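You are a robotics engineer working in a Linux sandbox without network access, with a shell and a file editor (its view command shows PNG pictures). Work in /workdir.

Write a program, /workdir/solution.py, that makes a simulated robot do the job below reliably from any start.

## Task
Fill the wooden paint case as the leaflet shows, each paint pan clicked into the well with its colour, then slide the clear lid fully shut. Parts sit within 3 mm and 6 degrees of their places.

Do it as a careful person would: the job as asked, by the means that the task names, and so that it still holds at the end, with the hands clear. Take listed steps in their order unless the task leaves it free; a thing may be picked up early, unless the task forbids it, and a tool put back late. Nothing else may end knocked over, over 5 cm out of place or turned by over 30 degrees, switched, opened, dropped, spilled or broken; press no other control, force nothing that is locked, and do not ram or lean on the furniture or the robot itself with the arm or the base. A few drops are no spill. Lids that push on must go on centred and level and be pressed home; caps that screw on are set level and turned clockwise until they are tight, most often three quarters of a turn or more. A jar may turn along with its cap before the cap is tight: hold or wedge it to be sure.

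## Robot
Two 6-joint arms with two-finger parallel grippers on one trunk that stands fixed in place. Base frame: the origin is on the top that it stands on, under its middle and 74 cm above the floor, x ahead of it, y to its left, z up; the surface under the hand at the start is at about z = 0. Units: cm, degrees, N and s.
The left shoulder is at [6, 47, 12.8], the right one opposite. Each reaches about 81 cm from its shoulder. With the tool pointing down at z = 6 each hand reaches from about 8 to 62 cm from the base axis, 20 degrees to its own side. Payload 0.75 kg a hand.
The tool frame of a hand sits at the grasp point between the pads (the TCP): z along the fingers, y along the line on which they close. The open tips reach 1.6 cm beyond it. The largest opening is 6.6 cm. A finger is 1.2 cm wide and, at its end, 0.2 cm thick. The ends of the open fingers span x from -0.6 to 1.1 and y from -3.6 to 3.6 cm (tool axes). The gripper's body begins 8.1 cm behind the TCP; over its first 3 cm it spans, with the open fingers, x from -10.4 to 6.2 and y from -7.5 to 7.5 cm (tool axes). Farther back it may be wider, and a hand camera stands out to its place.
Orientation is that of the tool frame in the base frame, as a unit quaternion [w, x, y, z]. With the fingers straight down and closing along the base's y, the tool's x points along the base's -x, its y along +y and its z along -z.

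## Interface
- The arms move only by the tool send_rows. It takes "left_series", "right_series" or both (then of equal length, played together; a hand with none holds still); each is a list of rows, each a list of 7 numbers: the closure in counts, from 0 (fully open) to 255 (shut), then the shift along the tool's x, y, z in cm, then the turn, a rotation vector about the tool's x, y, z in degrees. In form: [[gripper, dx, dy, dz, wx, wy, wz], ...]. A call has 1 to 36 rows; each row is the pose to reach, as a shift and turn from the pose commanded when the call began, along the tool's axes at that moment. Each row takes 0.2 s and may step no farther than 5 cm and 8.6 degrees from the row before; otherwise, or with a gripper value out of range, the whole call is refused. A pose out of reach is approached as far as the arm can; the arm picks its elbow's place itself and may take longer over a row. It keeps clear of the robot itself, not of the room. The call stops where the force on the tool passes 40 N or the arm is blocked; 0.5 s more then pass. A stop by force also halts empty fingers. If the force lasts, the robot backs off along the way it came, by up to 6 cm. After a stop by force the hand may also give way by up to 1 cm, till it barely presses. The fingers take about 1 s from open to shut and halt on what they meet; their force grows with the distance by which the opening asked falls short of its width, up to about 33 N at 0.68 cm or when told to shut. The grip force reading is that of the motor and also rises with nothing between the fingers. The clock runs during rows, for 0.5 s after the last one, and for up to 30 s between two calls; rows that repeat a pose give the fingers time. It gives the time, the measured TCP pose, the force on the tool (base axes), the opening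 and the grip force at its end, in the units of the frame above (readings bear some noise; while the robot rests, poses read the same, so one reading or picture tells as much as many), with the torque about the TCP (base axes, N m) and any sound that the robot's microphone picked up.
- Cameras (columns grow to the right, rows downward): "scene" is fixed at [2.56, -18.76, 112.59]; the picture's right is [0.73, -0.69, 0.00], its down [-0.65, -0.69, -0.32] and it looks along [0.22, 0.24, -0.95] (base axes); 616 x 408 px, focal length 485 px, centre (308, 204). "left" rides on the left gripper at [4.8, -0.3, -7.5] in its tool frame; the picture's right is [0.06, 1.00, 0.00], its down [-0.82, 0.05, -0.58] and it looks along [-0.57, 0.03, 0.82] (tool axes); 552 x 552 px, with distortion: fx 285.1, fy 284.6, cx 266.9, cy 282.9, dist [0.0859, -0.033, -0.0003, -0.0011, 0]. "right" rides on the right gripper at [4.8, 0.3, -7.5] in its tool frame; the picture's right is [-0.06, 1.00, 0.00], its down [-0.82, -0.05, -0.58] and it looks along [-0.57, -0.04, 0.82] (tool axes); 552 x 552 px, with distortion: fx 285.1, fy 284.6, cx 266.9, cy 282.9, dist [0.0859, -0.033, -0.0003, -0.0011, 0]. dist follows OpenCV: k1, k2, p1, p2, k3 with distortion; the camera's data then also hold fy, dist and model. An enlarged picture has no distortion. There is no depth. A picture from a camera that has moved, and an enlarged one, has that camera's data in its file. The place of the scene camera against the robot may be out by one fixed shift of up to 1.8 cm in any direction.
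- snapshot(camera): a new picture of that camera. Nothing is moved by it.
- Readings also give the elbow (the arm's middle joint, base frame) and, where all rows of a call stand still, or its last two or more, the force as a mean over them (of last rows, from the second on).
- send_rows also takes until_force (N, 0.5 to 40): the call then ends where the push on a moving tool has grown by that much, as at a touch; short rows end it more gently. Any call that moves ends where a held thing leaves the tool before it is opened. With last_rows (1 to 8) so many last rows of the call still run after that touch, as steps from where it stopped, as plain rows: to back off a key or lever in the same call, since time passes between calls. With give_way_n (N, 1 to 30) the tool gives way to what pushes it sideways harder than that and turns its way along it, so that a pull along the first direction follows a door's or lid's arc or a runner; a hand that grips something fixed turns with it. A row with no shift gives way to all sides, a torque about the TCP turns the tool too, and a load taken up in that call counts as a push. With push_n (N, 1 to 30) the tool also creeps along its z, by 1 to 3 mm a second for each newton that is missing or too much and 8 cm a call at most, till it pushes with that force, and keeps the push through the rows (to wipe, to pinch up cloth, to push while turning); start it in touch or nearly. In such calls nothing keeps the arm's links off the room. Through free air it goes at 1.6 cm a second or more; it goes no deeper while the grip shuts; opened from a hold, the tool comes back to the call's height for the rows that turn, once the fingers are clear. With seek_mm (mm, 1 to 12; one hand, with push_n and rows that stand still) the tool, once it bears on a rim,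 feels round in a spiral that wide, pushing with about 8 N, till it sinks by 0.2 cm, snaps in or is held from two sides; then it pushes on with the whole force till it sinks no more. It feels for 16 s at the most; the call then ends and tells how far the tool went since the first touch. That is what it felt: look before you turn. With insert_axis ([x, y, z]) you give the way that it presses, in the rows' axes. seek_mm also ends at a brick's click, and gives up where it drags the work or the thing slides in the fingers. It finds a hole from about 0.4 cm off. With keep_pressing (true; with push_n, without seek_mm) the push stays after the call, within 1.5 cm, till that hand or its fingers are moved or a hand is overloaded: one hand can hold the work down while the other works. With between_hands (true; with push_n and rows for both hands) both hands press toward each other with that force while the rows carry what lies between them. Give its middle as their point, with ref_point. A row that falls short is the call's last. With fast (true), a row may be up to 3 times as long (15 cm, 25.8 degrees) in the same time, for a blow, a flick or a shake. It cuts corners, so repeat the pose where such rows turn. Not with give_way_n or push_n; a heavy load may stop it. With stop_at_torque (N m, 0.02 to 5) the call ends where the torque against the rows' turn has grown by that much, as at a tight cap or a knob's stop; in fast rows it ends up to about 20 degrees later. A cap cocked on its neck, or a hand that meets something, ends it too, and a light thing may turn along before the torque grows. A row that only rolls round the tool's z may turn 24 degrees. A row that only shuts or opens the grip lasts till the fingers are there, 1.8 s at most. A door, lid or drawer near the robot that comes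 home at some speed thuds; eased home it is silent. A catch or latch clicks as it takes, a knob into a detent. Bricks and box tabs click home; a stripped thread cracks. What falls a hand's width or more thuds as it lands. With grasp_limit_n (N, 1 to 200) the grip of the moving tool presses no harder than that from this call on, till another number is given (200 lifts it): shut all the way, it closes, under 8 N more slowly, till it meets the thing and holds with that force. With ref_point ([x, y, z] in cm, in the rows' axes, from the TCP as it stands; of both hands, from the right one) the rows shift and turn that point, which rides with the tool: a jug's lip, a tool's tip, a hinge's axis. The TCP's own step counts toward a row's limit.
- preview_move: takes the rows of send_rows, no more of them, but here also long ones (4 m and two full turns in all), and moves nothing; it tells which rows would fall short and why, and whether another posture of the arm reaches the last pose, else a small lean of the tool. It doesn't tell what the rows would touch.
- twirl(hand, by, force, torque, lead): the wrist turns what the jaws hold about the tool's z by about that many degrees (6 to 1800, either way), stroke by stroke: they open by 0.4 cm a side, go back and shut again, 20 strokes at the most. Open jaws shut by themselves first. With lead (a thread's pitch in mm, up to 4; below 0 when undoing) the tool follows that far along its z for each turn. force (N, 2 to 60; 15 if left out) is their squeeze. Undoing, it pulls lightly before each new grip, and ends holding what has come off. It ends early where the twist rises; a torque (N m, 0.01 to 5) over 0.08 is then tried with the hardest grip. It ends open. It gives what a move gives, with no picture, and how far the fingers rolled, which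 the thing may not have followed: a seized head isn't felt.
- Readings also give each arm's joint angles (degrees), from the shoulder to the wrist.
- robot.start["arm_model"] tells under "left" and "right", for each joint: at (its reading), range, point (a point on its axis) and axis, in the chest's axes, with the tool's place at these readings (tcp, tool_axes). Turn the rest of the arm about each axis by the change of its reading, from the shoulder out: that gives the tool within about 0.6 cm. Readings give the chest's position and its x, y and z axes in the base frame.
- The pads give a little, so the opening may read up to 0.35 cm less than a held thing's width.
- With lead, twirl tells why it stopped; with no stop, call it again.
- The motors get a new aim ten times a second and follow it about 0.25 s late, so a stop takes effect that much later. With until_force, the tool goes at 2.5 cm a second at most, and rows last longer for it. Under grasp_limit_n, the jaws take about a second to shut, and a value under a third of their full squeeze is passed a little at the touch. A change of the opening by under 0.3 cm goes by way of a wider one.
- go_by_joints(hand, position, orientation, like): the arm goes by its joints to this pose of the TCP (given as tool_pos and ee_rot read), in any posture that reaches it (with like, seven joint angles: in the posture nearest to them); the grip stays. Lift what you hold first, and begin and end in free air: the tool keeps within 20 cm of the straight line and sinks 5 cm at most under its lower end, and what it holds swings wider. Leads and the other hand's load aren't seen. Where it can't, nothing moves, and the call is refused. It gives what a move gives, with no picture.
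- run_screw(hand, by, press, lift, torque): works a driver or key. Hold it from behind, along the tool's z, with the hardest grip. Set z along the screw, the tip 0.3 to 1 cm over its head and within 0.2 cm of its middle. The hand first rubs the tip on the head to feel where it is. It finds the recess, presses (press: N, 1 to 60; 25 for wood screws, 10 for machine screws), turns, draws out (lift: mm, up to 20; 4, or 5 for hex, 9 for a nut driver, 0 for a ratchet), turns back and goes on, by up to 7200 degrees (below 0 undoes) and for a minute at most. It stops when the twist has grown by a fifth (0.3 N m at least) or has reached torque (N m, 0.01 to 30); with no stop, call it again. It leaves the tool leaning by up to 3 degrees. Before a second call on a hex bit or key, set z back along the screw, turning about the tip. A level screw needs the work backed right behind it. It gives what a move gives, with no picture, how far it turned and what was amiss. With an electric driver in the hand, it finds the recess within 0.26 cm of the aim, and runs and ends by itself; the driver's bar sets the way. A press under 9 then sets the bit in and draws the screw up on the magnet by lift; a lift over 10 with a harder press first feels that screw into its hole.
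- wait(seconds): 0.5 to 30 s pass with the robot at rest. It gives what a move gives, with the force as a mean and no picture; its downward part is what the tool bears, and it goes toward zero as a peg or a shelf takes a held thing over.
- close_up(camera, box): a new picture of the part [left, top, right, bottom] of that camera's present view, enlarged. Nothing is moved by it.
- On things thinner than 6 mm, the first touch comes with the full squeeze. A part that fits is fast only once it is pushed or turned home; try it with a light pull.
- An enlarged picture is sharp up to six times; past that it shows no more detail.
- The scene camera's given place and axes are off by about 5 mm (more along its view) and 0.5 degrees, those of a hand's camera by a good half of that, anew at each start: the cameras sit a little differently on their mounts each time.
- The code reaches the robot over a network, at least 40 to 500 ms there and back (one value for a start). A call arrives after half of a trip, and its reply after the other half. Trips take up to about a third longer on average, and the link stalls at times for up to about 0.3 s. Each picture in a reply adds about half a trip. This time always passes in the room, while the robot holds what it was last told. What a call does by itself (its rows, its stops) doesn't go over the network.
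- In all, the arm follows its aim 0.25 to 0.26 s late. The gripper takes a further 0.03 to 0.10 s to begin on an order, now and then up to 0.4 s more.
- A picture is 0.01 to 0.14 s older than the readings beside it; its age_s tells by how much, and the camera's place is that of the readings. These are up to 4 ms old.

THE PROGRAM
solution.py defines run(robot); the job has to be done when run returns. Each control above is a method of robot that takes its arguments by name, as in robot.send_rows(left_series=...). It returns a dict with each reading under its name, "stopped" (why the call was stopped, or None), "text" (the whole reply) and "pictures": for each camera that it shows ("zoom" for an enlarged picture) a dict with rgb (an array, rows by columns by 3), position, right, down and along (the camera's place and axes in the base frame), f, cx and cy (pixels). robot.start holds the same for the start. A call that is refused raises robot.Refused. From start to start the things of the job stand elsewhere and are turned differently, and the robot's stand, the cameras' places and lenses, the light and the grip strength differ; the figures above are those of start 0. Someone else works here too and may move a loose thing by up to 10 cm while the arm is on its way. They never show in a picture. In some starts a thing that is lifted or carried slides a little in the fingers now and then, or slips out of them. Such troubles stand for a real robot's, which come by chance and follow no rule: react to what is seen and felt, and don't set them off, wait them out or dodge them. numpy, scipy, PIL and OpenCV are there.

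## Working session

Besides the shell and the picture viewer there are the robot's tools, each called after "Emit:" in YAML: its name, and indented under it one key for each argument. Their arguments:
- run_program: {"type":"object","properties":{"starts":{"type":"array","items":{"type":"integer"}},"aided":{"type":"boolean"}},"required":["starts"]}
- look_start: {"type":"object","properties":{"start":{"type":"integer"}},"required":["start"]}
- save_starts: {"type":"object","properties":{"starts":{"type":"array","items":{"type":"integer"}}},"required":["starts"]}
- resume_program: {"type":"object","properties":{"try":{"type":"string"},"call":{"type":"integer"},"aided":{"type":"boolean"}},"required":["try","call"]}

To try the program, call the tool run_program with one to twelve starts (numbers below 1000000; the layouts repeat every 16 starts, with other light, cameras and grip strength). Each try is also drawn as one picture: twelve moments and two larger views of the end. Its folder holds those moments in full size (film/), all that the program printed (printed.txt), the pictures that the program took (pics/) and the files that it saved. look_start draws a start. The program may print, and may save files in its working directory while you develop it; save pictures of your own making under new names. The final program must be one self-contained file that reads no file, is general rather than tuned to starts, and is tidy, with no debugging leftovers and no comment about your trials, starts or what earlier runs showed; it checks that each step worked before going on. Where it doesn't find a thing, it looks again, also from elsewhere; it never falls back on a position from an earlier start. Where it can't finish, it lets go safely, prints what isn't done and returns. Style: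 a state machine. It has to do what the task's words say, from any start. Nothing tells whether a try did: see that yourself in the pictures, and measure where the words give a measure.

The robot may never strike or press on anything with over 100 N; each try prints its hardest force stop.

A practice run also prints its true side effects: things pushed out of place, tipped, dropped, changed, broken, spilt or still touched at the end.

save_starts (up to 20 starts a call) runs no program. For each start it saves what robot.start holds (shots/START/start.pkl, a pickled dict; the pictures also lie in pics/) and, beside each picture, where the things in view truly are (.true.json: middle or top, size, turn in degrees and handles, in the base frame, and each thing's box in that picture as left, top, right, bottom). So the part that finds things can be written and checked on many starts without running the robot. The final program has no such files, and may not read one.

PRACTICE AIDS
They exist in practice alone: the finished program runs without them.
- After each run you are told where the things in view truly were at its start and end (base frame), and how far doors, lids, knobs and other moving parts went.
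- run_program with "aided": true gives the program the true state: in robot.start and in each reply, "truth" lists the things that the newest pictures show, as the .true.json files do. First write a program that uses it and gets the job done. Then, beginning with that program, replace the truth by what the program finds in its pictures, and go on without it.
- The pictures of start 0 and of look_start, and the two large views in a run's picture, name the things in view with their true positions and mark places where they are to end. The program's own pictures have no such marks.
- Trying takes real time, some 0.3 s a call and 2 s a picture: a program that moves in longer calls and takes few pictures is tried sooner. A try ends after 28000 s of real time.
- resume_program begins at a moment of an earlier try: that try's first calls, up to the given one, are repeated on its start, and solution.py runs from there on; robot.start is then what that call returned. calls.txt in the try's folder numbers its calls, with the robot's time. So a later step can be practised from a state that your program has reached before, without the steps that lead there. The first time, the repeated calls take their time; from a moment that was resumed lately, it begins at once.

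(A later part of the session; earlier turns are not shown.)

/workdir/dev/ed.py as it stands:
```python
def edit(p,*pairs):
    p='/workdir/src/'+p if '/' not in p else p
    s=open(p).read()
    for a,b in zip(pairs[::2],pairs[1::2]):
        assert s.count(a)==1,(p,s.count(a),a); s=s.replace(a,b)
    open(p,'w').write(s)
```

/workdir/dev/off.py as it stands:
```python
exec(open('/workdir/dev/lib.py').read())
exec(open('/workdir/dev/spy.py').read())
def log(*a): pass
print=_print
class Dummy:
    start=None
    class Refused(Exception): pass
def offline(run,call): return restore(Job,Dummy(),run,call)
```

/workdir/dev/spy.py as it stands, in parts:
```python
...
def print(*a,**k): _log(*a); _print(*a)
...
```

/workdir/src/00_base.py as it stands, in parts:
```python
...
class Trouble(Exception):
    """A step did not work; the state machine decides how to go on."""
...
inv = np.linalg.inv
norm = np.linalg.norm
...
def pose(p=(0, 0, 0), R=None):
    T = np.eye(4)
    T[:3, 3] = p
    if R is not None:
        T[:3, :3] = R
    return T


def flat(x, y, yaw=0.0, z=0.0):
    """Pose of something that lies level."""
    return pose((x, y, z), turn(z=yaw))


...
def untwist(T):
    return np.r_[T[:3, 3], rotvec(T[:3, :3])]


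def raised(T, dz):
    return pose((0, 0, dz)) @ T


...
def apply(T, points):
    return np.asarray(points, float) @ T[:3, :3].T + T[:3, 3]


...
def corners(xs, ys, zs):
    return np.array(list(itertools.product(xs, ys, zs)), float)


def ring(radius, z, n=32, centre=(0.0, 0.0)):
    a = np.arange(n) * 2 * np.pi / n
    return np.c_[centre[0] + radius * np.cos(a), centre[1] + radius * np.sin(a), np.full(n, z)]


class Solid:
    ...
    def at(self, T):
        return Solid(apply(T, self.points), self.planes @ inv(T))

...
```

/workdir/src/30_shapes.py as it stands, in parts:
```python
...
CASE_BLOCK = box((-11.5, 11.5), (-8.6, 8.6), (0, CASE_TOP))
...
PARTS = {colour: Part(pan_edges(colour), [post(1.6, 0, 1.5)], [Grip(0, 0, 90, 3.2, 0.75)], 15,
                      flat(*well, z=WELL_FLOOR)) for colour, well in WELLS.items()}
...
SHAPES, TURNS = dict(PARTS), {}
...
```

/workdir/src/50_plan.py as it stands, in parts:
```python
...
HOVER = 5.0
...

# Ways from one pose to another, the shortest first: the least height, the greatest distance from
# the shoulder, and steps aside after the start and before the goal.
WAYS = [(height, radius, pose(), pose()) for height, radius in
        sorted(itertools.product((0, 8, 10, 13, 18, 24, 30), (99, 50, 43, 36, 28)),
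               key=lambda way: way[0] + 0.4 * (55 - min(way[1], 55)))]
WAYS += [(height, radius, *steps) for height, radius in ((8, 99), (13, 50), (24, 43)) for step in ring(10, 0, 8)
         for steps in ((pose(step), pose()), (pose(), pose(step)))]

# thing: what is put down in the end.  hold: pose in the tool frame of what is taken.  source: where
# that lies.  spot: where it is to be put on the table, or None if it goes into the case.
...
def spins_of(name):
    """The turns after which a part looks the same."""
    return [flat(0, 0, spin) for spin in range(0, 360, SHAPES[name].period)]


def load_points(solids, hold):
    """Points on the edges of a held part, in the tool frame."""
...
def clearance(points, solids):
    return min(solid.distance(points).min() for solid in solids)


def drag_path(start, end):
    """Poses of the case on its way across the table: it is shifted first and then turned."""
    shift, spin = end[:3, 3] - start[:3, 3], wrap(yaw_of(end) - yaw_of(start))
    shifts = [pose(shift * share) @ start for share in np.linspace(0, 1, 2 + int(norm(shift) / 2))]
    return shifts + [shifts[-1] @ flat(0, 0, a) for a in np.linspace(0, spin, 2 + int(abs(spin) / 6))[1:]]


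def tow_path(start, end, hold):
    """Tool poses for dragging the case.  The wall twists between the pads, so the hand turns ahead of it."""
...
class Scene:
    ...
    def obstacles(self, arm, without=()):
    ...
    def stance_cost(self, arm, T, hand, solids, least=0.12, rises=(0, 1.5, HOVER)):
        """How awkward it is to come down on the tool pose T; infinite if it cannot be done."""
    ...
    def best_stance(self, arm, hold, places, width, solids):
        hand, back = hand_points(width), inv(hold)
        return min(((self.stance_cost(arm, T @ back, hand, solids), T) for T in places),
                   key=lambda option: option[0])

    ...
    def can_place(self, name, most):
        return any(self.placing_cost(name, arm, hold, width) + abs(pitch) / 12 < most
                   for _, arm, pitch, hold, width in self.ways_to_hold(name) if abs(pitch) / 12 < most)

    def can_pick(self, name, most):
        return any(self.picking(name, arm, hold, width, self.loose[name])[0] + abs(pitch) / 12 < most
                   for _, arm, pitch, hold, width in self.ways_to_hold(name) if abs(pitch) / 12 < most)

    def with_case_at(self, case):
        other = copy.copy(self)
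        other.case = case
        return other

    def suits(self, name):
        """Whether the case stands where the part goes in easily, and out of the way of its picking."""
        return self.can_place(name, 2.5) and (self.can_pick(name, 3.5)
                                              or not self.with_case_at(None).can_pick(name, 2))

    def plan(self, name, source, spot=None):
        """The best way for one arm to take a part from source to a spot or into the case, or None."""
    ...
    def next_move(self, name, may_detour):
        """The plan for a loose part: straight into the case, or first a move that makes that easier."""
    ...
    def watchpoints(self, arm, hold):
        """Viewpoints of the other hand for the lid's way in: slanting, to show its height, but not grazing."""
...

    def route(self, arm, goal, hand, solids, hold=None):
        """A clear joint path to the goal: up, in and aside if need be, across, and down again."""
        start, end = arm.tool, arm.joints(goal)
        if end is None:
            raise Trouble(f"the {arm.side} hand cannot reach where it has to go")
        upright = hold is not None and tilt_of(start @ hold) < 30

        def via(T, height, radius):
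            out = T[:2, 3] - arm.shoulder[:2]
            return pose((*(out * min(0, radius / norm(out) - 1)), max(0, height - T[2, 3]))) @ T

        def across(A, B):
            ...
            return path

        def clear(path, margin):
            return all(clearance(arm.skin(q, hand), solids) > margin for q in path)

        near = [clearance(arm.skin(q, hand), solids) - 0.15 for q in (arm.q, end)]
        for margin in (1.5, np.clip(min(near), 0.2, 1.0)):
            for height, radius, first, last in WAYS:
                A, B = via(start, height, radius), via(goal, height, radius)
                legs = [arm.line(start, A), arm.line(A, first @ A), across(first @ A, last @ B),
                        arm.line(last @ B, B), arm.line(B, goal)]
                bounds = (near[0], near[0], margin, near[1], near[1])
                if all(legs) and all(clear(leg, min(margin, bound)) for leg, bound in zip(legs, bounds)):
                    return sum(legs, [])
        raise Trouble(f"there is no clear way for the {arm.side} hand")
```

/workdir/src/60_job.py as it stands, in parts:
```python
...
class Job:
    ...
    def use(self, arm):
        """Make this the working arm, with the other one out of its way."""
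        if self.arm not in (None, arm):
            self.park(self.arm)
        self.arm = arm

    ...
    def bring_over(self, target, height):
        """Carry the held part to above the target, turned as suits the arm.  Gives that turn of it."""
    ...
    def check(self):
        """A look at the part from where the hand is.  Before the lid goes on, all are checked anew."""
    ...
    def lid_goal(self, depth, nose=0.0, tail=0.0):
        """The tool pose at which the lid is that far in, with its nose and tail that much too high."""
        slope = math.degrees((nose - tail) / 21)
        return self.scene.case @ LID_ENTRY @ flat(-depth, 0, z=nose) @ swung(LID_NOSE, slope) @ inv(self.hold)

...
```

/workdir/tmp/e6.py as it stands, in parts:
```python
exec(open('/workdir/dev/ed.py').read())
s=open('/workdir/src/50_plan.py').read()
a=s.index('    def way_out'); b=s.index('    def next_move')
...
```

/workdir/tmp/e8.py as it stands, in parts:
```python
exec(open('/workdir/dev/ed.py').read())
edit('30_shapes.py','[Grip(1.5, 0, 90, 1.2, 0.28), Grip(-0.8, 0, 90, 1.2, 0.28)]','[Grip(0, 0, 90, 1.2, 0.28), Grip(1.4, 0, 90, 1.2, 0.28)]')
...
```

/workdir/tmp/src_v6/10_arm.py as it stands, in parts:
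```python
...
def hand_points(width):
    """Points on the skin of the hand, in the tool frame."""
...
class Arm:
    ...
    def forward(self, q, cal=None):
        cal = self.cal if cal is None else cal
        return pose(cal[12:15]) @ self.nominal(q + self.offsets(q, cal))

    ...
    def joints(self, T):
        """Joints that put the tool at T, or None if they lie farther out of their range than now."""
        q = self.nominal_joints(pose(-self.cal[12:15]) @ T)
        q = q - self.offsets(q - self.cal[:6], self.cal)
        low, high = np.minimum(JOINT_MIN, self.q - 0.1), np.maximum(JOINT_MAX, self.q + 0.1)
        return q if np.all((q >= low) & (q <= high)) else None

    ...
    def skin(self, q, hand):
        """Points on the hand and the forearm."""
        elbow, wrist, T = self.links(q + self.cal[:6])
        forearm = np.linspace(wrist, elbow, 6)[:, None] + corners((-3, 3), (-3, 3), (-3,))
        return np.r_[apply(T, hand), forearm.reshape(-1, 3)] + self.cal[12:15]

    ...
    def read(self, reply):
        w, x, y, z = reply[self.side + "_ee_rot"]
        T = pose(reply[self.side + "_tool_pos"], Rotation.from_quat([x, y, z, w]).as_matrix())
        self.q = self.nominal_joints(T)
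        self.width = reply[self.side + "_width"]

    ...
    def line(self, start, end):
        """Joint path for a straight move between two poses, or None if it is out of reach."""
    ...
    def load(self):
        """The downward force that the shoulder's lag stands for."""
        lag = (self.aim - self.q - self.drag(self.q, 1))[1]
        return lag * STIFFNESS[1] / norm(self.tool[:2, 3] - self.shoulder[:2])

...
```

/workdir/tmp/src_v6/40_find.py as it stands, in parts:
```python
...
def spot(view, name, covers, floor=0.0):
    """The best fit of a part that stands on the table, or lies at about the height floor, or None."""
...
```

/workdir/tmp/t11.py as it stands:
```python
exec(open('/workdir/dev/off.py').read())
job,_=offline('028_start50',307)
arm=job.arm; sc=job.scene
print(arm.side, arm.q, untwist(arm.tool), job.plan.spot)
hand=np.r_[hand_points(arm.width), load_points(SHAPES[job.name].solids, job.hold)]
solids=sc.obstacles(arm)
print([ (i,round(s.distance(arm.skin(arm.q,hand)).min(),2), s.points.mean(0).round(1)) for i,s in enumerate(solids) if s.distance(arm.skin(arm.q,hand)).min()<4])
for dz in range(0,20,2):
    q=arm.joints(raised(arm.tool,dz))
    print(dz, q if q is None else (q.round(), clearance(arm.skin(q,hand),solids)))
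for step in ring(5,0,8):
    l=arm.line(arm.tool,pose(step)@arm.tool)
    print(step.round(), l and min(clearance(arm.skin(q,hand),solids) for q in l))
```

```bash
cd /workdir && cat >> tmp/t11.py <<'E'
places=[job.plan.spot@s for s in spins_of(job.name)]
for pl in places: print('stance',sc.stance_cost(arm,pl@inv(job.hold),hand_points(4.7),sc.obstacles(arm,[job.name])), arm.joints(raised(pl@inv(job.hold),5)))
cost,place=sc.best_stance(arm,job.hold,places,4.7,sc.obstacles(arm,[job.name]))
goal=raised(place@inv(job.hold),5)
import inspect
src=open('src/50_plan.py').read()
a=src.index('    def route'); s=src[a:].replace("                if all(legs) and all","                print(height,radius,first[:2,3].round(),last[:2,3].round(),[l and round(float(min(clearance(arm.skin(q,hand),solids) for q in l)),1) for l in legs],near) if margin!=1.5 else 0\n                if all(legs) and all")
import textwrap
exec(textwrap.dedent(s))
try: route(sc,arm,goal,hand,solids,job.hold)
except Trouble as t: print(t)
E
python3 tmp/t11.py | tail -90 | cut -c1-150
```

```text
[-5.  0.  0.] 0.24122346410420548
[-4. -4.  0.] 0.950553699661203
[-0. -5.  0.] 1.062948861414296
[ 4. -4.  0.] 0.6743682043300661
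stance 0.07254080988054061 [ 67.07  39.26  63.33  10.22 101.58  22.9 ]
stance 0.4897718445916452 [  77.2    11.33  109.41  -18.19   42.67 -134.08]
0 99 [0. 0.] [0. 0.] [0.3, 0.3, -2.5, 4.0, 4.0] [np.float64(0.11508318167904222), np.float64(3.8823501308927155)]
0 50 [0. 0.] [0. 0.] [0.3, 0.3, -2.5, 4.0, 4.0] [np.float64(0.11508318167904222), np.float64(3.8823501308927155)]
0 43 [0. 0.] [0. 0.] [0.3, 0.3, -2.8, 4.7, 4.0] [np.float64(0.11508318167904222), np.float64(3.8823501308927155)]
0 36 [0. 0.] [0. 0.] [1.1, 3.7, -2.7, 6.2, 4.0] [np.float64(0.11508318167904222), np.float64(3.8823501308927155)]
8 99 [0. 0.] [0. 0.] [0.3, 0.3, -2.5, 4.1, 4.0] [np.float64(0.11508318167904222), np.float64(3.8823501308927155)]
8 50 [0. 0.] [0. 0.] [0.3, 0.3, -2.5, 4.1, 4.0] [np.float64(0.11508318167904222), np.float64(3.8823501308927155)]
10 99 [0. 0.] [0. 0.] [0.3, 1.6, -2.8, 4.9, 4.0] [np.float64(0.11508318167904222), np.float64(3.8823501308927155)]
0 28 [0. 0.] [0. 0.] [0.5, 0.5, -1.2, 6.7, 4.0] [np.float64(0.11508318167904222), np.float64(3.8823501308927155)]
10 50 [0. 0.] [0. 0.] [0.3, 1.6, -2.8, 4.9, 4.0] [np.float64(0.11508318167904222), np.float64(3.8823501308927155)]
8 43 [0. 0.] [0. 0.] [0.3, 0.3, -2.7, 4.7, 4.0] [np.float64(0.11508318167904222), np.float64(3.8823501308927155)]
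13 99 [0. 0.] [0. 0.] [0.3, 1.9, -2.6, 6.3, 4.0] [np.float64(0.11508318167904222), np.float64(3.8823501308927155)]
10 43 [0. 0.] [0. 0.] [0.3, 1.6, -2.8, 5.7, 4.0] [np.float64(0.11508318167904222), np.float64(3.8823501308927155)]
13 50 [0. 0.] [0. 0.] [0.3, 1.9, -2.6, 6.3, 4.0] [np.float64(0.11508318167904222), np.float64(3.8823501308927155)]
8 36 [0. 0.] [0. 0.] [1.1, 3.7, -2.8, 6.9, 4.0] [np.float64(0.11508318167904222), np.float64(3.8823501308927155)]
10 36 [0. 0.] [0. 0.] [0.9, 3.7, -2.9, 8.3, 4.0] [np.float64(0.11508318167904222), np.float64(3.8823501308927155)]
13 43 [0. 0.] [0. 0.] [0.3, 1.9, -2.8, 6.4, 4.0] [np.float64(0.11508318167904222), np.float64(3.8823501308927155)]
18 99 [0. 0.] [0. 0.] [0.3, 2.6, None, None, 4.0] [np.float64(0.11508318167904222), np.float64(3.8823501308927155)]
8 28 [0. 0.] [0. 0.] [0.5, 0.5, -1.2, 6.9, 4.0] [np.float64(0.11508318167904222), np.float64(3.8823501308927155)]
18 50 [0. 0.] [0. 0.] [0.3, 2.6, None, None, 4.0] [np.float64(0.11508318167904222), np.float64(3.8823501308927155)]
13 36 [0. 0.] [0. 0.] [0.8, 4.6, -2.8, 9.7, 4.0] [np.float64(0.11508318167904222), np.float64(3.8823501308927155)]
10 28 [0. 0.] [0. 0.] [0.5, 0.5, -1.1, 8.9, 4.0] [np.float64(0.11508318167904222), np.float64(3.8823501308927155)]
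18 43 [0. 0.] [0. 0.] [0.3, 2.6, -2.8, 9.8, 4.0] [np.float64(0.11508318167904222), np.float64(3.8823501308927155)]
13 28 [0. 0.] [0. 0.] [1.1, 1.8, -1.3, 10.3, 4.0] [np.float64(0.11508318167904222), np.float64(3.8823501308927155)]
24 99 [0. 0.] [0. 0.] [0.3, 2.6, None, None, None] [np.float64(0.11508318167904222), np.float64(3.8823501308927155)]
18 36 [0. 0.] [0. 0.] [0.5, 5.3, -2.7, 10.9, 4.0] [np.float64(0.11508318167904222), np.float64(3.8823501308927155)]
24 50 [0. 0.] [0. 0.] [0.3, 2.6, None, None, None] [np.float64(0.11508318167904222), np.float64(3.8823501308927155)]
18 28 [0. 0.] [0. 0.] [0.9, 5.1, -1.4, 13.0, 4.0] [np.float64(0.11508318167904222), np.float64(3.8823501308927155)]
24 43 [0. 0.] [0. 0.] [0.3, 2.6, None, None, None] [np.float64(0.11508318167904222), np.float64(3.8823501308927155)]
30 99 [0. 0.] [0. 0.] [0.3, 2.6, None, None, None] [np.float64(0.11508318167904222), np.float64(3.8823501308927155)]
24 36 [0. 0.] [0. 0.] [0.5, 6.2, -2.7, 10.9, 4.0] [np.float64(0.11508318167904222), np.float64(3.8823501308927155)]
30 50 [0. 0.] [0. 0.] [0.3, 2.6, None, None, None] [np.float64(0.11508318167904222), np.float64(3.8823501308927155)]
24 28 [0. 0.] [0. 0.] [0.8, 9.2, -1.5, 14.5, 4.0] [np.float64(0.11508318167904222), np.float64(3.8823501308927155)]
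30 43 [0. 0.] [0. 0.] [0.3, 2.6, None, None, None] [np.float64(0.11508318167904222), np.float64(3.8823501308927155)]
30 36 [0. 0.] [0. 0.] [0.4, 6.2, None, None, None] [np.float64(0.11508318167904222), np.float64(3.8823501308927155)]
30 28 [0. 0.] [0. 0.] [0.7, 13.4, None, None, None] [np.float64(0.11508318167904222), np.float64(3.8823501308927155)]
8 99 [10.  0.] [0. 0.] [0.3, None, None, 4.1, 4.0] [np.float64(0.11508318167904222), np.float64(3.8823501308927155)]
8 99 [0. 0.] [10.  0.] [0.3, 0.3, -2.9, 1.3, 4.0] [np.float64(0.11508318167904222), np.float64(3.8823501308927155)]
8 99 [7. 7.] [0. 0.] [0.3, None, None, 4.1, 4.0] [np.float64(0.11508318167904222), np.float64(3.8823501308927155)]
8 99 [0. 0.] [7. 7.] [0.3, 0.3, None, None, 4.0] [np.float64(0.11508318167904222), np.float64(3.8823501308927155)]
8 99 [ 0. 10.] [0. 0.] [0.3, -3.5, -2.9, 4.1, 4.0] [np.float64(0.11508318167904222), np.float64(3.8823501308927155)]
8 99 [0. 0.] [ 0. 10.] [0.3, 0.3, None, None, 4.0] [np.float64(0.11508318167904222), np.float64(3.8823501308927155)]
8 99 [-7.  7.] [0. 0.] [0.3, -2.6, -3.5, 4.1, 4.0] [np.float64(0.11508318167904222), np.float64(3.8823501308927155)]
8 99 [0. 0.] [-7.  7.] [0.3, 0.3, -3.5, 4.1, 4.0] [np.float64(0.11508318167904222), np.float64(3.8823501308927155)]
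8 99 [-10.   0.] [0. 0.] [0.3, 0.2, -3.5, 4.1, 4.0] [np.float64(0.11508318167904222), np.float64(3.8823501308927155)]
8 99 [0. 0.] [-10.   0.] [0.3, 0.3, -2.8, 1.3, 4.0] [np.float64(0.11508318167904222), np.float64(3.8823501308927155)]
8 99 [-7. -7.] [0. 0.] [0.3, 0.9, -2.9, 4.1, 4.0] [np.float64(0.11508318167904222), np.float64(3.8823501308927155)]
8 99 [0. 0.] [-7. -7.] [0.3, 0.3, -2.7, 4.1, 4.0] [np.float64(0.11508318167904222), np.float64(3.8823501308927155)]
8 99 [ -0. -10.] [0. 0.] [0.3, 1.2, -2.6, 4.1, 4.0] [np.float64(0.11508318167904222), np.float64(3.8823501308927155)]
8 99 [0. 0.] [ -0. -10.] [0.3, 0.3, -2.5, 4.1, 4.0] [np.float64(0.11508318167904222), np.float64(3.8823501308927155)]
8 99 [ 7. -7.] [0. 0.] [0.3, None, None, 4.1, 4.0] [np.float64(0.11508318167904222), np.float64(3.8823501308927155)]
8 99 [0. 0.] [ 7. -7.] [0.3, 0.3, -2.7, 3.3, 4.0] [np.float64(0.11508318167904222), np.float64(3.8823501308927155)]
13 50 [10.  0.] [0. 0.] [0.3, None, None, 6.3, 4.0] [np.float64(0.11508318167904222), np.float64(3.8823501308927155)]
13 50 [0. 0.] [10.  0.] [0.3, 1.9, None, None, 4.0] [np.float64(0.11508318167904222), np.float64(3.8823501308927155)]
13 50 [7. 7.] [0. 0.] [0.3, None, None, 6.3, 4.0] [np.float64(0.11508318167904222), np.float64(3.8823501308927155)]
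13 50 [0. 0.] [7. 7.] [0.3, 1.9, None, None, 4.0] [np.float64(0.11508318167904222), np.float64(3.8823501308927155)]
13 50 [ 0. 10.] [0. 0.] [0.3, -2.7, -2.9, 6.3, 4.0] [np.float64(0.11508318167904222), np.float64(3.8823501308927155)]
13 50 [0. 0.] [ 0. 10.] [0.3, 1.9, None, None, 4.0] [np.float64(0.11508318167904222), np.float64(3.8823501308927155)]
13 50 [-7.  7.] [0. 0.] [0.3, -2.6, -2.8, 6.3, 4.0] [np.float64(0.11508318167904222), np.float64(3.8823501308927155)]
13 50 [0. 0.] [-7.  7.] [0.3, 1.9, None, None, 4.0] [np.float64(0.11508318167904222), np.float64(3.8823501308927155)]
13 50 [-10.   0.] [0. 0.] [0.3, 1.8, -2.9, 6.3, 4.0] [np.float64(0.11508318167904222), np.float64(3.8823501308927155)]
13 50 [0. 0.] [-10.   0.] [0.3, 1.9, -2.8, 1.3, 4.0] [np.float64(0.11508318167904222), np.float64(3.8823501308927155)]
13 50 [-7. -7.] [0. 0.] [0.3, 2.5, -2.8, 6.3, 4.0] [np.float64(0.11508318167904222), np.float64(3.8823501308927155)]
13 50 [0. 0.] [-7. -7.] [0.3, 1.9, -2.8, 6.3, 4.0] [np.float64(0.11508318167904222), np.float64(3.8823501308927155)]
13 50 [ -0. -10.] [0. 0.] [0.3, 2.9, -2.9, 6.3, 4.0] [np.float64(0.11508318167904222), np.float64(3.8823501308927155)]
13 50 [0. 0.] [ -0. -10.] [0.3, 1.9, -2.7, 6.3, 4.0] [np.float64(0.11508318167904222), np.float64(3.8823501308927155)]
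13 50 [ 7. -7.] [0. 0.] [0.3, None, None, 6.3, 4.0] [np.float64(0.11508318167904222), np.float64(3.8823501308927155)]
13 50 [0. 0.] [ 7. -7.] [0.3, 1.9, -2.8, 6.3, 4.0] [np.float64(0.11508318167904222), np.float64(3.8823501308927155)]
24 43 [10.  0.] [0. 0.] [0.3, None, None, None, None] [np.float64(0.11508318167904222), np.float64(3.8823501308927155)]
24 43 [0. 0.] [10.  0.] [0.3, 2.6, None, None, None] [np.float64(0.11508318167904222), np.float64(3.8823501308927155)]
24 43 [7. 7.] [0. 0.] [0.3, None, None, None, None] [np.float64(0.11508318167904222), np.float64(3.8823501308927155)]
24 43 [0. 0.] [7. 7.] [0.3, 2.6, None, None, None] [np.float64(0.11508318167904222), np.float64(3.8823501308927155)]
24 43 [ 0. 10.] [0. 0.] [0.3, -2.6, None, None, None] [np.float64(0.11508318167904222), np.float64(3.8823501308927155)]
24 43 [0. 0.] [ 0. 10.] [0.3, 2.6, None, None, None] [np.float64(0.11508318167904222), np.float64(3.8823501308927155)]
24 43 [-7.  7.] [0. 0.] [0.3, -2.6, None, None, None] [np.float64(0.11508318167904222), np.float64(3.8823501308927155)]
24 43 [0. 0.] [-7.  7.] [0.3, 2.6, None, None, None] [np.float64(0.11508318167904222), np.float64(3.8823501308927155)]
24 43 [-10.   0.] [0. 0.] [0.3, 2.5, None, None, None] [np.float64(0.11508318167904222), np.float64(3.8823501308927155)]
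24 43 [0. 0.] [-10.   0.] [0.3, 2.6, None, None, None] [np.float64(0.11508318167904222), np.float64(3.8823501308927155)]
24 43 [-7. -7.] [0. 0.] [0.3, 3.1, None, None, None] [np.float64(0.11508318167904222), np.float64(3.8823501308927155)]
24 43 [0. 0.] [-7. -7.] [0.3, 2.6, -2.6, None, None] [np.float64(0.11508318167904222), np.float64(3.8823501308927155)]
24 43 [ -0. -10.] [0. 0.] [0.3, 3.6, None, None, None] [np.float64(0.11508318167904222), np.float64(3.8823501308927155)]
24 43 [0. 0.] [ -0. -10.] [0.3, 2.6, -2.3, None, None] [np.float64(0.11508318167904222), np.float64(3.8823501308927155)]
24 43 [ 7. -7.] [0. 0.] [0.3, None, None, None, None] [np.float64(0.11508318167904222), np.float64(3.8823501308927155)]
24 43 [0. 0.] [ 7. -7.] [0.3, 2.6, None, None, None] [np.float64(0.11508318167904222), np.float64(3.8823501308927155)]
there is no clear way for the right hand
```

```bash
cd /workdir && python3 - <<'E'
exec(open('/workdir/dev/ed.py').read())
edit('50_plan.py','''# Ways from one pose to another, the shortest first: the least height, the greatest distance from
# the shoulder, and steps aside after the start and before the goal.
WAYS = [(height, radius, pose(), pose()) for height, radius in
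        sorted(itertools.product((0, 8, 10, 13, 18, 24, 30), (99, 50, 43, 36, 28)),
               key=lambda way: way[0] + 0.4 * (55 - min(way[1], 55)))]
WAYS += [(height, radius, *steps) for height, radius in ((8, 99), (13, 50), (24, 43)) for step in ring(10, 0, 8)
         for steps in ((pose(step), pose()), (pose(), pose(step)))]
''','''# Ways from one pose to another, the shortest first: the least height, the greatest distance from
# the shoulder, and steps aside or round the shoulder after the start and before the goal.
STEPS = [pose(step) for step in ring(10, 0, 8)] + [flat(0, 0, angle) for angle in (-30, 30, -60, 60)]
WAYS = [(height, radius, pose(), pose()) for height, radius in
        sorted(itertools.product((0, 8, 10, 13, 18, 24, 30), (99, 50, 43, 36, 28)),
               key=lambda way: way[0] + 0.4 * (55 - min(way[1], 55)))]
WAYS += [(height, radius, *steps) for height, radius in ((8, 99), (13, 50), (24, 43), (13, 36), (13, 28), (20, 24))
         for step in STEPS for steps in ((step, pose()), (pose(), step))]
''','''                A, B = via(start, height, radius), via(goal, height, radius)
                legs = [arm.line(start, A), arm.line(A, first @ A), across(first @ A, last @ B),
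                        arm.line(last @ B, B), arm.line(B, goal)]
''','''                A, D = via(start, height, radius), via(goal, height, radius)
                B, C = (pose(arm.shoulder) @ step @ pose(-arm.shoulder) @ T for step, T in ((first, A), (last, D)))
                legs = [arm.line(start, A), arm.line(A, B), across(B, C), arm.line(C, D), arm.line(D, goal)]
''')
E
cat dev/lib.py | head -30; dev/build.sh dev/spy.py dev/go.py; cat > tmp/t11.py <<'E'
exec(open('/workdir/dev/off.py').read())
job,_=offline('028_start50',307)
arm=job.arm; sc=job.scene
hand=np.r_[hand_points(arm.width), load_points(SHAPES[job.name].solids, job.hold)]
solids=sc.obstacles(arm)
places=[job.plan.spot@s for s in spins_of(job.name)]
cost,place=sc.best_stance(arm,job.hold,places,4.7,sc.obstacles(arm,[job.name]))
goal=raised(place@inv(job.hold),5)
t=time.time()
p=sc.route(arm,goal,hand,solids,job.hold)
print(len(p),time.time()-t)
for q in p[::6]: print(q.round(), arm.forward(q)[:3,3].round(), round(clearance(arm.skin(q,hand),solids),1))
E
python3 tmp/t11.py
```

```text
import sys,glob,pickle,time
exec(''.join(open(f).read() for f in sorted(glob.glob('/workdir/src/*.py'))))
np.set_printoptions(suppress=True,linewidth=220,precision=2)
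sys.path.insert(0,'/workdir/dev')
from mont import mont
class FakeRobot:
    def __init__(s,start): s.start=start
def draw(view,edges,T,img=None,col=(0,255,0),scale=1,covers=(),allpts=False):
    if img is None:
        img=cv2.resize((np.clip(view.rgb*view.gains,0,1)*255).astype(np.uint8)[:,:,::-1].copy(),None,fx=scale,fy=scale,interpolation=cv2.INTER_CUBIC)
    P=apply(T,edges[:,:3]); 
    if not allpts: P=P[view.sees(P,covers)]
    for u in (view.project(P)+.5)*scale-.5:
        if np.abs(u).max()<5000: cv2.circle(img,(int(round(u[0])),int(round(u[1]))),1 if scale>1 else 0,col,-1)
    return img
def mkview(a,q,w,p):
    a.q=q; a.width=w; return View(a,p)
def table_balance(pics):
    r=[]
    for p in pics:
        px=p['rgb'][:240:3,::3].reshape(-1,3).astype(float); v=px.max(1); s=1-px.min(1)/np.maximum(v,1)
        k=(v>110)&(v<250)&(s<.38); r.append(px[k]/px[k][:,1:2])
    m=np.median(np.concatenate(r),0); return TABLE_TINT/m
def allviews():
    D=pickle.load(open('/workdir/tmp/D.pkl','rb'))
    for st,d in D.items():
        L=d['L']; arms={s:Arm(FakeRobot(L['start']),s) for s in('left','right')}
        for s,a in arms.items(): a.cal=d['cal'][s]; a.balance=table_balance([x[4] for x in L['shots'] if x[0]==s and x[1]=='survey'])
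        tr={n:flat(*(np.array(t['centre'][:2])+d['shift']),t['yaw']) for n,t in L['truth'].items()}
        for s,tag,q,w,p in L['shots']: yield st,tag,mkview(arms[s],q,w,p),tr
102 0.8987252712249756
[ 103.    1.  122.  -11.   37. -152.] [-1. -8.  8.] 0.3
[  96.   -3.  127.  -12.   37. -150.] [  5. -10.   8.] 2.2
[  87.   -6.  130.  -13.   36. -149.] [ 10. -12.   8.] 4.8
[  77.   -8.  132.  -12.   36. -150.] [ 16. -14.   8.] 5.5
[  67.   -7.  132.  -12.   36. -152.] [ 21. -16.   8.] 5.3
[  57.   -5.  129.  -11.   36. -153.] [ 27. -18.   8.] 5.3
[  48.   -2.  125.  -11.   37. -153.] [ 33. -20.   8.] 5.3
[  45.    3.  120.  -16.   39. -142.] [ 36. -21.   8.] 5.3
[  52.    7.  114.  -24.   48. -115.] [ 36. -18.   8.] 5.3
[ 56.  12. 106. -26.  58. -95.] [ 35. -16.   8.] 5.3
[ 60.  18.  97. -24.  69. -78.] [ 34. -14.   8.] 5.3
[ 62.  24.  88. -21.  80. -62.] [ 32. -12.   8.] 5.3
[ 64.  30.  78. -16.  89. -47.] [ 30. -10.   8.] 4.8
[ 65.  35.  70. -11.  97. -31.] [28. -8.  8.] 4.2
[ 65.  38.  64.  -5. 103. -15.] [26. -7.  8.] 3.3
[ 66.  40.  61.   1. 105.   1.] [24. -5.  8.] 2.7
[ 67.  40.  61.   7. 104.  16.] [22. -4.  8.] 3.3
```

```bash
cd /workdir && nproc && cat > tmp/t12.py <<'E'
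import os
os.environ['OMP_NUM_THREADS']=os.environ['OPENBLAS_NUM_THREADS']='1'
exec(open('/workdir/dev/off.py').read())
import multiprocessing as mp
jobs=[]
for d in sorted(glob.glob('/workdir/runs/02[28]_*')):
    run=os.path.basename(d)
    if not os.path.exists(d+'/check.pkl'): continue
    C=pickle.load(open(d+'/check.pkl','rb'))
    seen=set()
    for c in C:
        if C[c]['state']=='approach' and C[c]['job']['name'] not in seen:
            seen.add(C[c]['job']['name']); jobs.append((run,c))
def one(a):
    run,c,seed=a
    job,_=offline(run,c); sc=job.scene; name=job.name
    if name not in PARTS: return None
    rng=np.random.default_rng(seed+c)
    solids=sc.obstacles(None,[name,'hand'])+[CASE_BLOCK.at(sc.case)]
    pts=load_points(SHAPES[name].solids,np.eye(4))
    for _ in range(100):
        a=rng.uniform(0,6.28); r=rng.uniform(5,10)
        T=pose((r*np.cos(a),r*np.sin(a),0))@sc.loose[name]@flat(0,0,rng.uniform(-40,40))
        if clearance(apply(T,pts),solids)>0.7: break
    else: return None
    sc.loose[name]=T
    def travel(arm,goal,without=()):
        hand, hold = hand_points(arm.width), job.hold if arm is job.arm else None
        if hold is not None: hand = np.r_[hand, load_points(SHAPES[job.name].solids, hold)]
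        path = sc.route(arm, goal, hand, sc.obstacles(arm, without), hold)
        arm.q=path[-1]
    job.travel=travel
    t=time.time(); steps=[]
    try:
        for k in range(5):
            t=time.time()
            job.plan=plan=sc.next_move(name,True)
            steps.append(plan and (plan.thing,plan.arm.side,round(float(plan.cost),1),plan.pitch,plan.spot is not None,round(time.time()-t)))
            if plan is None: raise Trouble('no plan')
            job.use(plan.arm); arm=plan.arm; arm.width=plan.opening
            travel(arm,raised(plan.source@inv(plan.hold),HOVER))
            if plan.thing=='case':
                sc.case=plan.spot; arm.q=arm.joints(raised(tow_path(plan.source,plan.spot,plan.hold)[-1],HOVER)); continue
            job.hold=plan.hold; arm.width=plan.width; del sc.loose[name]
            arm.q=arm.joints(raised(plan.source@inv(plan.hold),HOVER))
            if plan.spot is not None:
                place=plan.spot@job.bring_over(plan.spot,HOVER); sc.loose[name]=place; job.hold=None; continue
            if name=='lid':
                w=sorted(sc.watchpoints(arm,job.hold),key=lambda o:o[0])
                travel(arm,job.lid_goal(-1.5,2.2,2.2)); travel(job.helper,w[0][1])
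            else: job.bring_over(sc.case@PARTS[name].seat,4.3)
            return (True,run,c,seed,name,untwist(T)[[0,1,5]].round(),steps)
        raise Trouble('loop')
    except Trouble as e:
        return (False,run,c,seed,name,untwist(T)[[0,1,5]].round(),steps,str(e))
if __name__=='__main__':
    A=[(r,c,s) for r,c in jobs for s in range(int(sys.argv[1]),int(sys.argv[2]))]
    print(len(A),flush=True)
    n=bad=0
    with mp.Pool(int(sys.argv[3])) as P:
        for r in P.imap_unordered(one,A):
            if r is None: continue
            n+=1; bad+=not r[0]
            if not r[0] or len(r[6])>2 or max(s[-1] for s in r[6])>15: print(r,flush=True)
    print(n,bad)
E
timeout 560 python3 tmp/t12.py 0 1 $(nproc)
```

```text
2
171
(True, '022_start33', 438, 0, 'lid', array([  41.,  -37., -118.]), [('case', 'left', 0.2, 0, True, 2), ('case', 'right', 0.2, 0, True, 0), ('lid', 'right', 0.2, 0, False, 0)])
(True, '028_start45', 336, 0, 'brush', array([ 7.,  9., 10.]), [('case', 'left', 0.1, 0, True, 1), ('case', 'left', 0.2, 0, True, 0), ('brush', 'left', 3.2, -12, False, 0)])
(True, '028_start45', 359, 0, 'lid', array([ 22., -28., 155.]), [('case', 'left', 0.2, 0, True, 2), ('case', 'left', 0.1, 0, True, 0), ('lid', 'right', 0.5, 0, False, 0)])
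(True, '028_start49', 339, 0, 'brush', array([ 16.,  16., -60.]), [('case', 'left', 0.2, 0, True, 1), ('case', 'right', 0.2, 0, True, 0), ('brush', 'left', 0.1, 0, False, 0)])
(True, '028_start49', 362, 0, 'lid', array([  31.,  -34., -154.]), [('case', 'left', 0.2, 0, True, 2), ('case', 'right', 0.2, 0, True, 0), ('lid', 'right', 0.4, 0, False, 0)])
(True, '028_start53', 62, 0, 'red', array([46.,  0., 98.]), [('red', 'right', 5.9, -24, True, 23), ('red', 'left', 1.1, 12, False, 0)])
167 0
```

```bash
cd /workdir && cat > tmp/t13.py <<'E'
exec(open('/workdir/dev/off.py').read())
for run in ('028_start49','022_start33','018_start1','028_start45'):
    C=pickle.load(open('/workdir/runs/'+run+'/check.pkl','rb'))
    for nm in ('brush','lid'):
        c=[c for c in C if C[c]['state']=='approach' and C[c]['job']['name']==nm][0]
        job,_=offline(run,c); sc=job.scene; t=time.time()
        p=sc.next_move(nm,True)
        print(run,nm,c,'case',untwist(sc.case)[[0,1,5]].round(),{k:untwist(v)[[0,1,5]].round() for k,v in sc.loose.items()})
        print('   suits',{n:sc.suits(n) for n in sc.loose},p and (p.thing,p.arm.side,float(round(p.cost,2)),p.pitch,p.spot is not None and untwist(p.spot)[[0,1,5]].round()),round(time.time()-t,1))
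E
python3 tmp/t13.py
```

```text
028_start49 brush 339 case [36. -3.  1.] {'brush': array([ 18.,   7., -95.]), 'lid': array([  36.,  -31., -137.])}
   suits {'brush': True, 'lid': False} ('brush', 'right', 0.99, 0, False) 1.7
028_start49 lid 362 case [36. -3.  1.] {'lid': array([  36.,  -31., -137.])}
   suits {'lid': False} ('case', 'left', 0.2, 0, array([ 28.,  -3., -44.])) 1.4
022_start33 brush 374 case [36. -3.  2.] {'brush': array([ 18.,   7., -94.]), 'lid': array([  36.,  -31., -137.])}
   suits {'brush': True, 'lid': False} ('brush', 'right', 1.31, 0, False) 1.6
022_start33 lid 438 case [36. -3.  2.] {'lid': array([  36.,  -31., -137.])}
   suits {'lid': False} ('case', 'left', 0.21, 0, array([ 28.,  -3., -43.])) 1.4
018_start1 brush 340 case [36. -3.  1.] {'brush': array([ 18.,   7., -95.]), 'lid': array([  35.,  -31., -137.])}
   suits {'brush': True, 'lid': False} ('brush', 'right', 0.93, 0, False) 1.8
018_start1 lid 367 case [36. -3.  1.] {'lid': array([  35.,  -31., -137.])}
   suits {'lid': False} ('case', 'left', 0.2, 0, array([ 28.,  -3., -44.])) 1.5
028_start45 brush 336 case [31. 11. -4.] {'brush': array([10., 13., 27.]), 'lid': array([ 30., -30., 161.])}
   suits {'brush': True, 'lid': False} ('case', 'left', 0.19, 0, array([ 27.,   3., -49.])) 1.4
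028_start45 lid 359 case [31. 11. -5.] {'lid': array([ 30., -30., 161.])}
   suits {'lid': False} ('case', 'left', 0.16, 0, array([ 27.,  11., -50.])) 1.8
```

```bash
cd /workdir && cat > tmp/t14.py <<'E'
exec(open('/workdir/dev/off.py').read())
job,_=offline('028_start49',339); self=job.scene
hand, solids = hand_points(2.4), self.obstacles(None, ["case", "hand"])
print([ (s.points.mean(0).round(), np.ptp(s.points,axis=0).round()) for s in self.fixtures])
skin = load_points([CASE_BLOCK], np.eye(4))
room = min(0.5, clearance(apply(self.case, skin), solids) - 0.2)
moves = corners(range(-16, 17, 4), range(-16, 17, 4), range(-180, 180, 15))
n=0
for dx, dy, spin in sorted(moves, key=lambda move: norm(move / (5, 5, 30)))[1:]:
    end = pose((dx, dy, 0)) @ self.case @ flat(0, 0, spin)
    if any(clearance(apply(T, skin), solids) < room for T in drag_path(self.case, end)[::-1]): continue
    s=self.with_case_at(end)
    n+=1
    if n<400: print(dx,dy,spin,'lid',s.can_place('lid',2.5),s.can_place('lid',9),s.can_pick('lid',3.5),'brush',s.can_place('brush',2.5),s.can_pick('brush',3.5)) if s.can_place('lid',9) else 0
print(n)
E
python3 tmp/t14.py; sed -n 1,171p src/30_shapes.py
```

```text
[(array([-0., -0.,  2.]), array([11., 11.,  5.])), (array([-0.,  0.,  8.]), array([7., 7., 5.])), (array([-0.,  0., 60.]), array([  4.,   4., 100.])), (array([ 6., 47.,  8.]), array([16., 16., 17.])), (array([  6., -47.,   8.]), array([16., 16., 17.])), (array([64.,  3., 13.]), array([21., 43., 26.])), (array([ 64., -45.,   6.]), array([17., 21., 13.]))]
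30
# ---------------------------------------------------------------------------------------------
# The things.  Each has its origin under its middle; the case's x points to its open end.
# ---------------------------------------------------------------------------------------------

WELL_FLOOR, TRAY_TOP, GROOVE_FLOOR, CASE_TOP = 1.75, 2.2, 3.4, 4.3
LIPS_END = 10.1
WELLS = dict(red=(2.7, 4.4), orange=(-2.3, 4.4), yellow=(-7.3, 4.4),
             green=(2.7, -0.6), blue=(-2.3, -0.6), purple=(-7.3, -0.6))
RECESSES = dict(palette=((5.625, 9.775), (-2.475, 6.275)), eraser=((5.325, 9.675), (-5.975, -3.825)),
                brush=((-9.95, 4.35), (-5.6, -4.2)))
CASE_WALLS = [box((-11.5, 10.1), (7.6, 8.6), (0, CASE_TOP)), box((-11.5, 10.1), (-8.6, -7.6), (0, CASE_TOP)),
              box((-11.5, -10.5), (-8.6, 8.6), (0, CASE_TOP)), box((10.5, 11.5), (-8.6, 8.6), (0, GROOVE_FLOOR))]
TRAY = box((-10.5, 10.5), (-7.6, 7.6), (0, TRAY_TOP))
CASE_BLOCK = box((-11.5, 11.5), (-8.6, 8.6), (0, CASE_TOP))
PAINT_RADIUS, PAINT_LEVEL = 1.44, 1.5
LID_TOP, KNOB_X = 0.3, 10.0


def rounded_block(length, width, height, corner, bevel):
    """Points on a block with round upright corners and bevelled upper and lower edges."""
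    points = []
    for a in np.radians([0, 30, 60, 90]):
        radius, rise = corner - bevel * (1 - math.cos(a)), bevel * (1 - math.sin(a))
        for z in (rise, height - rise):
            arc = ring(radius, z, 24)
            arc[:, :2] += np.sign(arc[:, :2].round(9)) * [length / 2 - corner, width / 2 - corner]
            points.append(arc)
    return np.concatenate(points)


PAN_SKIN = rounded_block(3.2, 3.2, 1.5, 1.6, 0.12)
ERASER_SKIN = rounded_block(4.2, 2.0, 1.5, 0.2, 0.15)
PALETTE_SKIN = rounded_block(4.0, 8.6, 1.5, 0.5, 0.08)
BRUSH_SKIN = np.concatenate([ring(r, x, 24)[:, [2, 0, 1]] + (0, 0, 0.6)
                             for x, r in ((-3.65, 0.6), (5.3, 0.6), (6.9, 0.3), (7.0, 0.2))])
BRISTLE_SKIN = np.concatenate([ring(r, x, 12)[:, [2, 0, 1]] + (0, 0, 0.6)
                               for x, r in ((-7.0, 0.03), (-6.4, 0.33), (-5.8, 0.42), (-5.4, 0.38))])
KNOB_SKIN = rounded_block(1.6, 5.6, 1.8, 0.15, 0.1) + (KNOB_X, 0, LID_TOP)
KNOB = box((KNOB_X - 0.8, KNOB_X + 0.8), (-2.8, 2.8), (0, 2.1))


def pan_edges(colour):
    return lambda eye: circle((0, 0), PAINT_RADIUS, PAINT_LEVEL, TINT[colour], 48)


def whole_pan_edges(colour):
    def edges(eye):
        outline, facing = silhouette(PAN_SKIN, eye, ANY), eye[2] - PAINT_LEVEL > 0.2 * norm(eye)
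        return np.r_[outline, pan_edges(colour)(eye)] if facing else outline
    return edges


def eraser_edges(eye):
    return silhouette(ERASER_SKIN, eye, (1, -1, 0))


def brush_edges(eye):
    handle, bristles = silhouette(BRUSH_SKIN, eye, TINT["red"]), silhouette(BRISTLE_SKIN, eye, ANY)
    ferrule = circle((0, 0), 0.6, -3.65, TINT["red"], 20)[:, [2, 0, 1, 5, 3, 4, 6, 7, 8, 9, 10, 11]]
    ferrule[:, 6:9] = (1, 0, 0)
    ferrule = ferrule[ferrule[:, 1:3] @ (eye[1:] - (0, 0.6)) > 0.25 * norm(eye[1:])]
    ferrule[:, 2] += 0.6
    return np.r_[handle[handle[:, 0] > -3.6], ferrule, bristles[bristles[:, 0] < -5.45]]


PALETTE_RIM = np.concatenate([rectangle((-1.72, 1.72), ys, 1.5, DARK, 0.2, 0.3)
                              for ys in ((-4.02, -0.15), (0.15, 4.02))])
LID_FRAME = np.r_[rectangle((-9.63, 10.27), (-7.16, 7.16), LID_TOP, TINT["blue"], 0.3, 0.5),
                  rectangle((-9.31, 9.97), (-6.86, 6.86), LID_TOP, -np.array(TINT["blue"]), 0.3, 0.4)]


def palette_edges(eye):
    return np.r_[PALETTE_RIM, silhouette(PALETTE_SKIN, eye, ANY, 0.3)]


def lid_edges(eye):
    frame = LID_FRAME[~KNOB.hides(LID_FRAME[:, :3], eye, 0.1)]
    return np.r_[frame, silhouette(KNOB_SKIN, eye, TINT["orange"], 0.2)]


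def case_edges(eye, filled):
    sunk = []
    for colour, well in WELLS.items():
        if colour in filled:
            sunk.append(circle(well, PAINT_RADIUS, WELL_FLOOR + PAINT_LEVEL, DARK, 32))
        else:
            sunk += [circle(well, 0.9, WELL_FLOOR, TINT[colour]), circle(well, 1.66, TRAY_TOP, DARK)]
    sunk += [rectangle(*sides, TRAY_TOP, DARK, 0.3) for name, sides in RECESSES.items() if name not in filled]
    sunk = np.concatenate([*sunk, rectangle((-10.5, 10.5), (-7.6, 7.6), TRAY_TOP, TINT["blue"], corner=0.3)])
    for wall in CASE_WALLS:
        sunk = sunk[~wall.hides(sunk[:, :3], eye, -0.02)]
    rim = []
    for s, top in ((1, GROOVE_FLOOR), (-1, CASE_TOP)):
        rim += [segment((s * 10.5, -7.6, top), (s * 10.5, 7.6, top), (s, 0, 0), BRIGHT),
                segment((-10.5, s * 7.6, CASE_TOP), (10.1, s * 7.6, CASE_TOP), (0, s, 0), BRIGHT)]
        # A wall's outer edge stands out only where the wall's outer face is not in view.
        if s * eye[0] < 11.5:
            rim.append(segment((s * 11.5, -7.6, top), (s * 11.5, 7.6, top), (-s, 0, 0), ANY))
        if s * eye[1] < 8.6:
            rim.append(segment((-11.5, s * 8.6, CASE_TOP), (10.1, s * 8.6, CASE_TOP), (0, -s, 0), ANY))
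    return np.concatenate([sunk, *rim])


def finger_edges(eye):
    lines = (((-0.15, 1.65), (0.82, 1.65), (0, -1)), ((-0.15, 1.65), (-0.68, -1.9), (1, 0)),
             ((0.84, 1.65), (1.32, 0.2), (-1, 0)))
    return np.concatenate([segment((a[0], y, a[1]), (b[0], y, b[1]), (inward[0], 0, inward[1]), DARK, 0.1)
                           for a, b, inward in lines for y in (-WIDEST / 2, WIDEST / 2)])


def case_solids(case):
    return [solid.at(case) for solid in (*CASE_WALLS, TRAY)]


def case_marks(filled):
    return [(colour, *well, WELL_FLOOR + PAINT_LEVEL, PAINT_RADIUS) if colour in filled
            else (colour, *well, WELL_FLOOR, 0.9) for colour, well in WELLS.items()]


# A grip: its place, the direction in which the fingers close, its width, the fingertips' height.
Grip = namedtuple("Grip", "x y closing width tips")
# period: the turn after which the part looks the same.  seat: its pose in the case.
Part = namedtuple("Part", "edges solids grips period seat")
PARTS = {colour: Part(pan_edges(colour), [post(1.6, 0, 1.5)], [Grip(0, 0, 90, 3.2, 0.75)], 15,
                      flat(*well, z=WELL_FLOOR)) for colour, well in WELLS.items()}
PARTS["palette"] = Part(palette_edges, [box((-2, 2), (-4.3, 4.3), (0, 1.5))],
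                        [Grip(0, 0, 90, 0.3, 0.6), Grip(0, 0, 0, 4.0, 0.7)], 180, flat(7.7, 1.9, z=WELL_FLOOR))
PARTS["eraser"] = Part(eraser_edges, [box((-2.1, 2.1), (-1, 1), (0, 1.5))],
                       [Grip(0, 0, 90, 2.0, 0.7), Grip(0, 0, 0, 4.2, 0.7)], 180, flat(7.5, -4.9, z=WELL_FLOOR))
PARTS["brush"] = Part(brush_edges, [box((-7, 7), (-0.6, 0.6), (0, 1.2))],
                      [Grip(0, 0, 90, 1.2, 0.28), Grip(1.4, 0, 90, 1.2, 0.28)], 360, flat(-2.8, -4.9, z=1.9))
PARTS["lid"] = Part(lid_edges, [box((-11, 11), (-8, 8), (0, LID_TOP)), KNOB],
                    [Grip(KNOB_X, 0, 0, 1.6, 0.55)], 360, flat(0.45, 0, z=GROOVE_FLOOR))

# A part that has fallen over counts as a shape of its own.  A quarter turn, which brings its x up,
# makes it the next shape; TURNS gives that shape and its frame.
SHAPES, TURNS = dict(PARTS), {}
POSTURES = {name: [name] for name in PARTS}


def add_posture(part, posture, edges, depth, height, grip, period, spin=0):
    name, after = f"{part} {posture}", POSTURES[part][-1]
    frame = pose((-depth / 2, 0, height / 2), turn(y=90)) @ flat(0, 0, spin)
    upright = frame @ TURNS[after][1] if after in TURNS else frame
    SHAPES[name] = Part(lambda eye: moved(upright, edges(apply(inv(upright), eye))),
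                        [solid.at(upright) for solid in PARTS[part].solids], [grip], period, None)
    TURNS[name] = after, frame
    POSTURES[part].append(name)


for paint in WELLS:
    add_posture(paint, "on its side", whole_pan_edges(paint), 1.5, 3.2, Grip(0.33, 0, 90, 3.2, 0.8), 360)
    add_posture(paint, "upside down", whole_pan_edges(paint), 3.2, 1.5, Grip(0, 0, 90, 3.2, 0.3), 15)
add_posture("eraser", "on its side", eraser_edges, 1.5, 2.0, Grip(0.33, 0, 90, 4.2, 0.3), 180, spin=90)
# The outline of a fallen pan, as seen from above, and its height.
FALLEN_PAN = {"on its side": (rectangle((-0.75, 0.75), (-1.6, 1.6), 1.6, WHITE, 0.2), 3.2),
              "upside down": (circle((0, 0), 1.6, 1.5, WHITE, 48), 1.5)}

CASE_GRIPS = [Grip(-11, 1.9, 0, 1.0, 2.7), Grip(0.2, 8.1, 90, 1.0, 2.7), Grip(0.2, -8.1, 90, 1.0, 2.7)]
LID_NOSE = np.array([-11.0, 0.0, 0.0])
LID_ENTRY = flat(21.9, 0, z=GROOVE_FLOOR)  # the lid with its nose on the ledge of the open end

LEAFLET = Solid(np.r_[corners((-21, 21), (-9.9, 9.7), (0,)), corners((-21, 21), (5.2, 6.0), (26.5,))])
LEAFLET_MARKS = [(colour, x, y, z, 0.6) for colours, xs, y, z in (
    (PAINT, (-6.43, -3.83, -1.15, 3.57, 6.28, 8.97), 3.52, 23.32),
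    (("yellow", "orange", "red"), (12.2, 14.16, 16.13), -5.5, 7.53),
    (("purple", "blue", "green"), (12.2, 14.16, 16.13), -6.48, 5.82)) for colour, x in zip(colours, xs)]
CARTON = box((-7.5, 7.5), (-10, 10), (0, 13))
CARDBOARD = (32, 12, 0.42)
ARM_BASE = [post(8.0, 0, 17)]
MAST = [post(5.3, 0, 5), post(3.6, 5, 10), post(2.0, 10, 110)]
```

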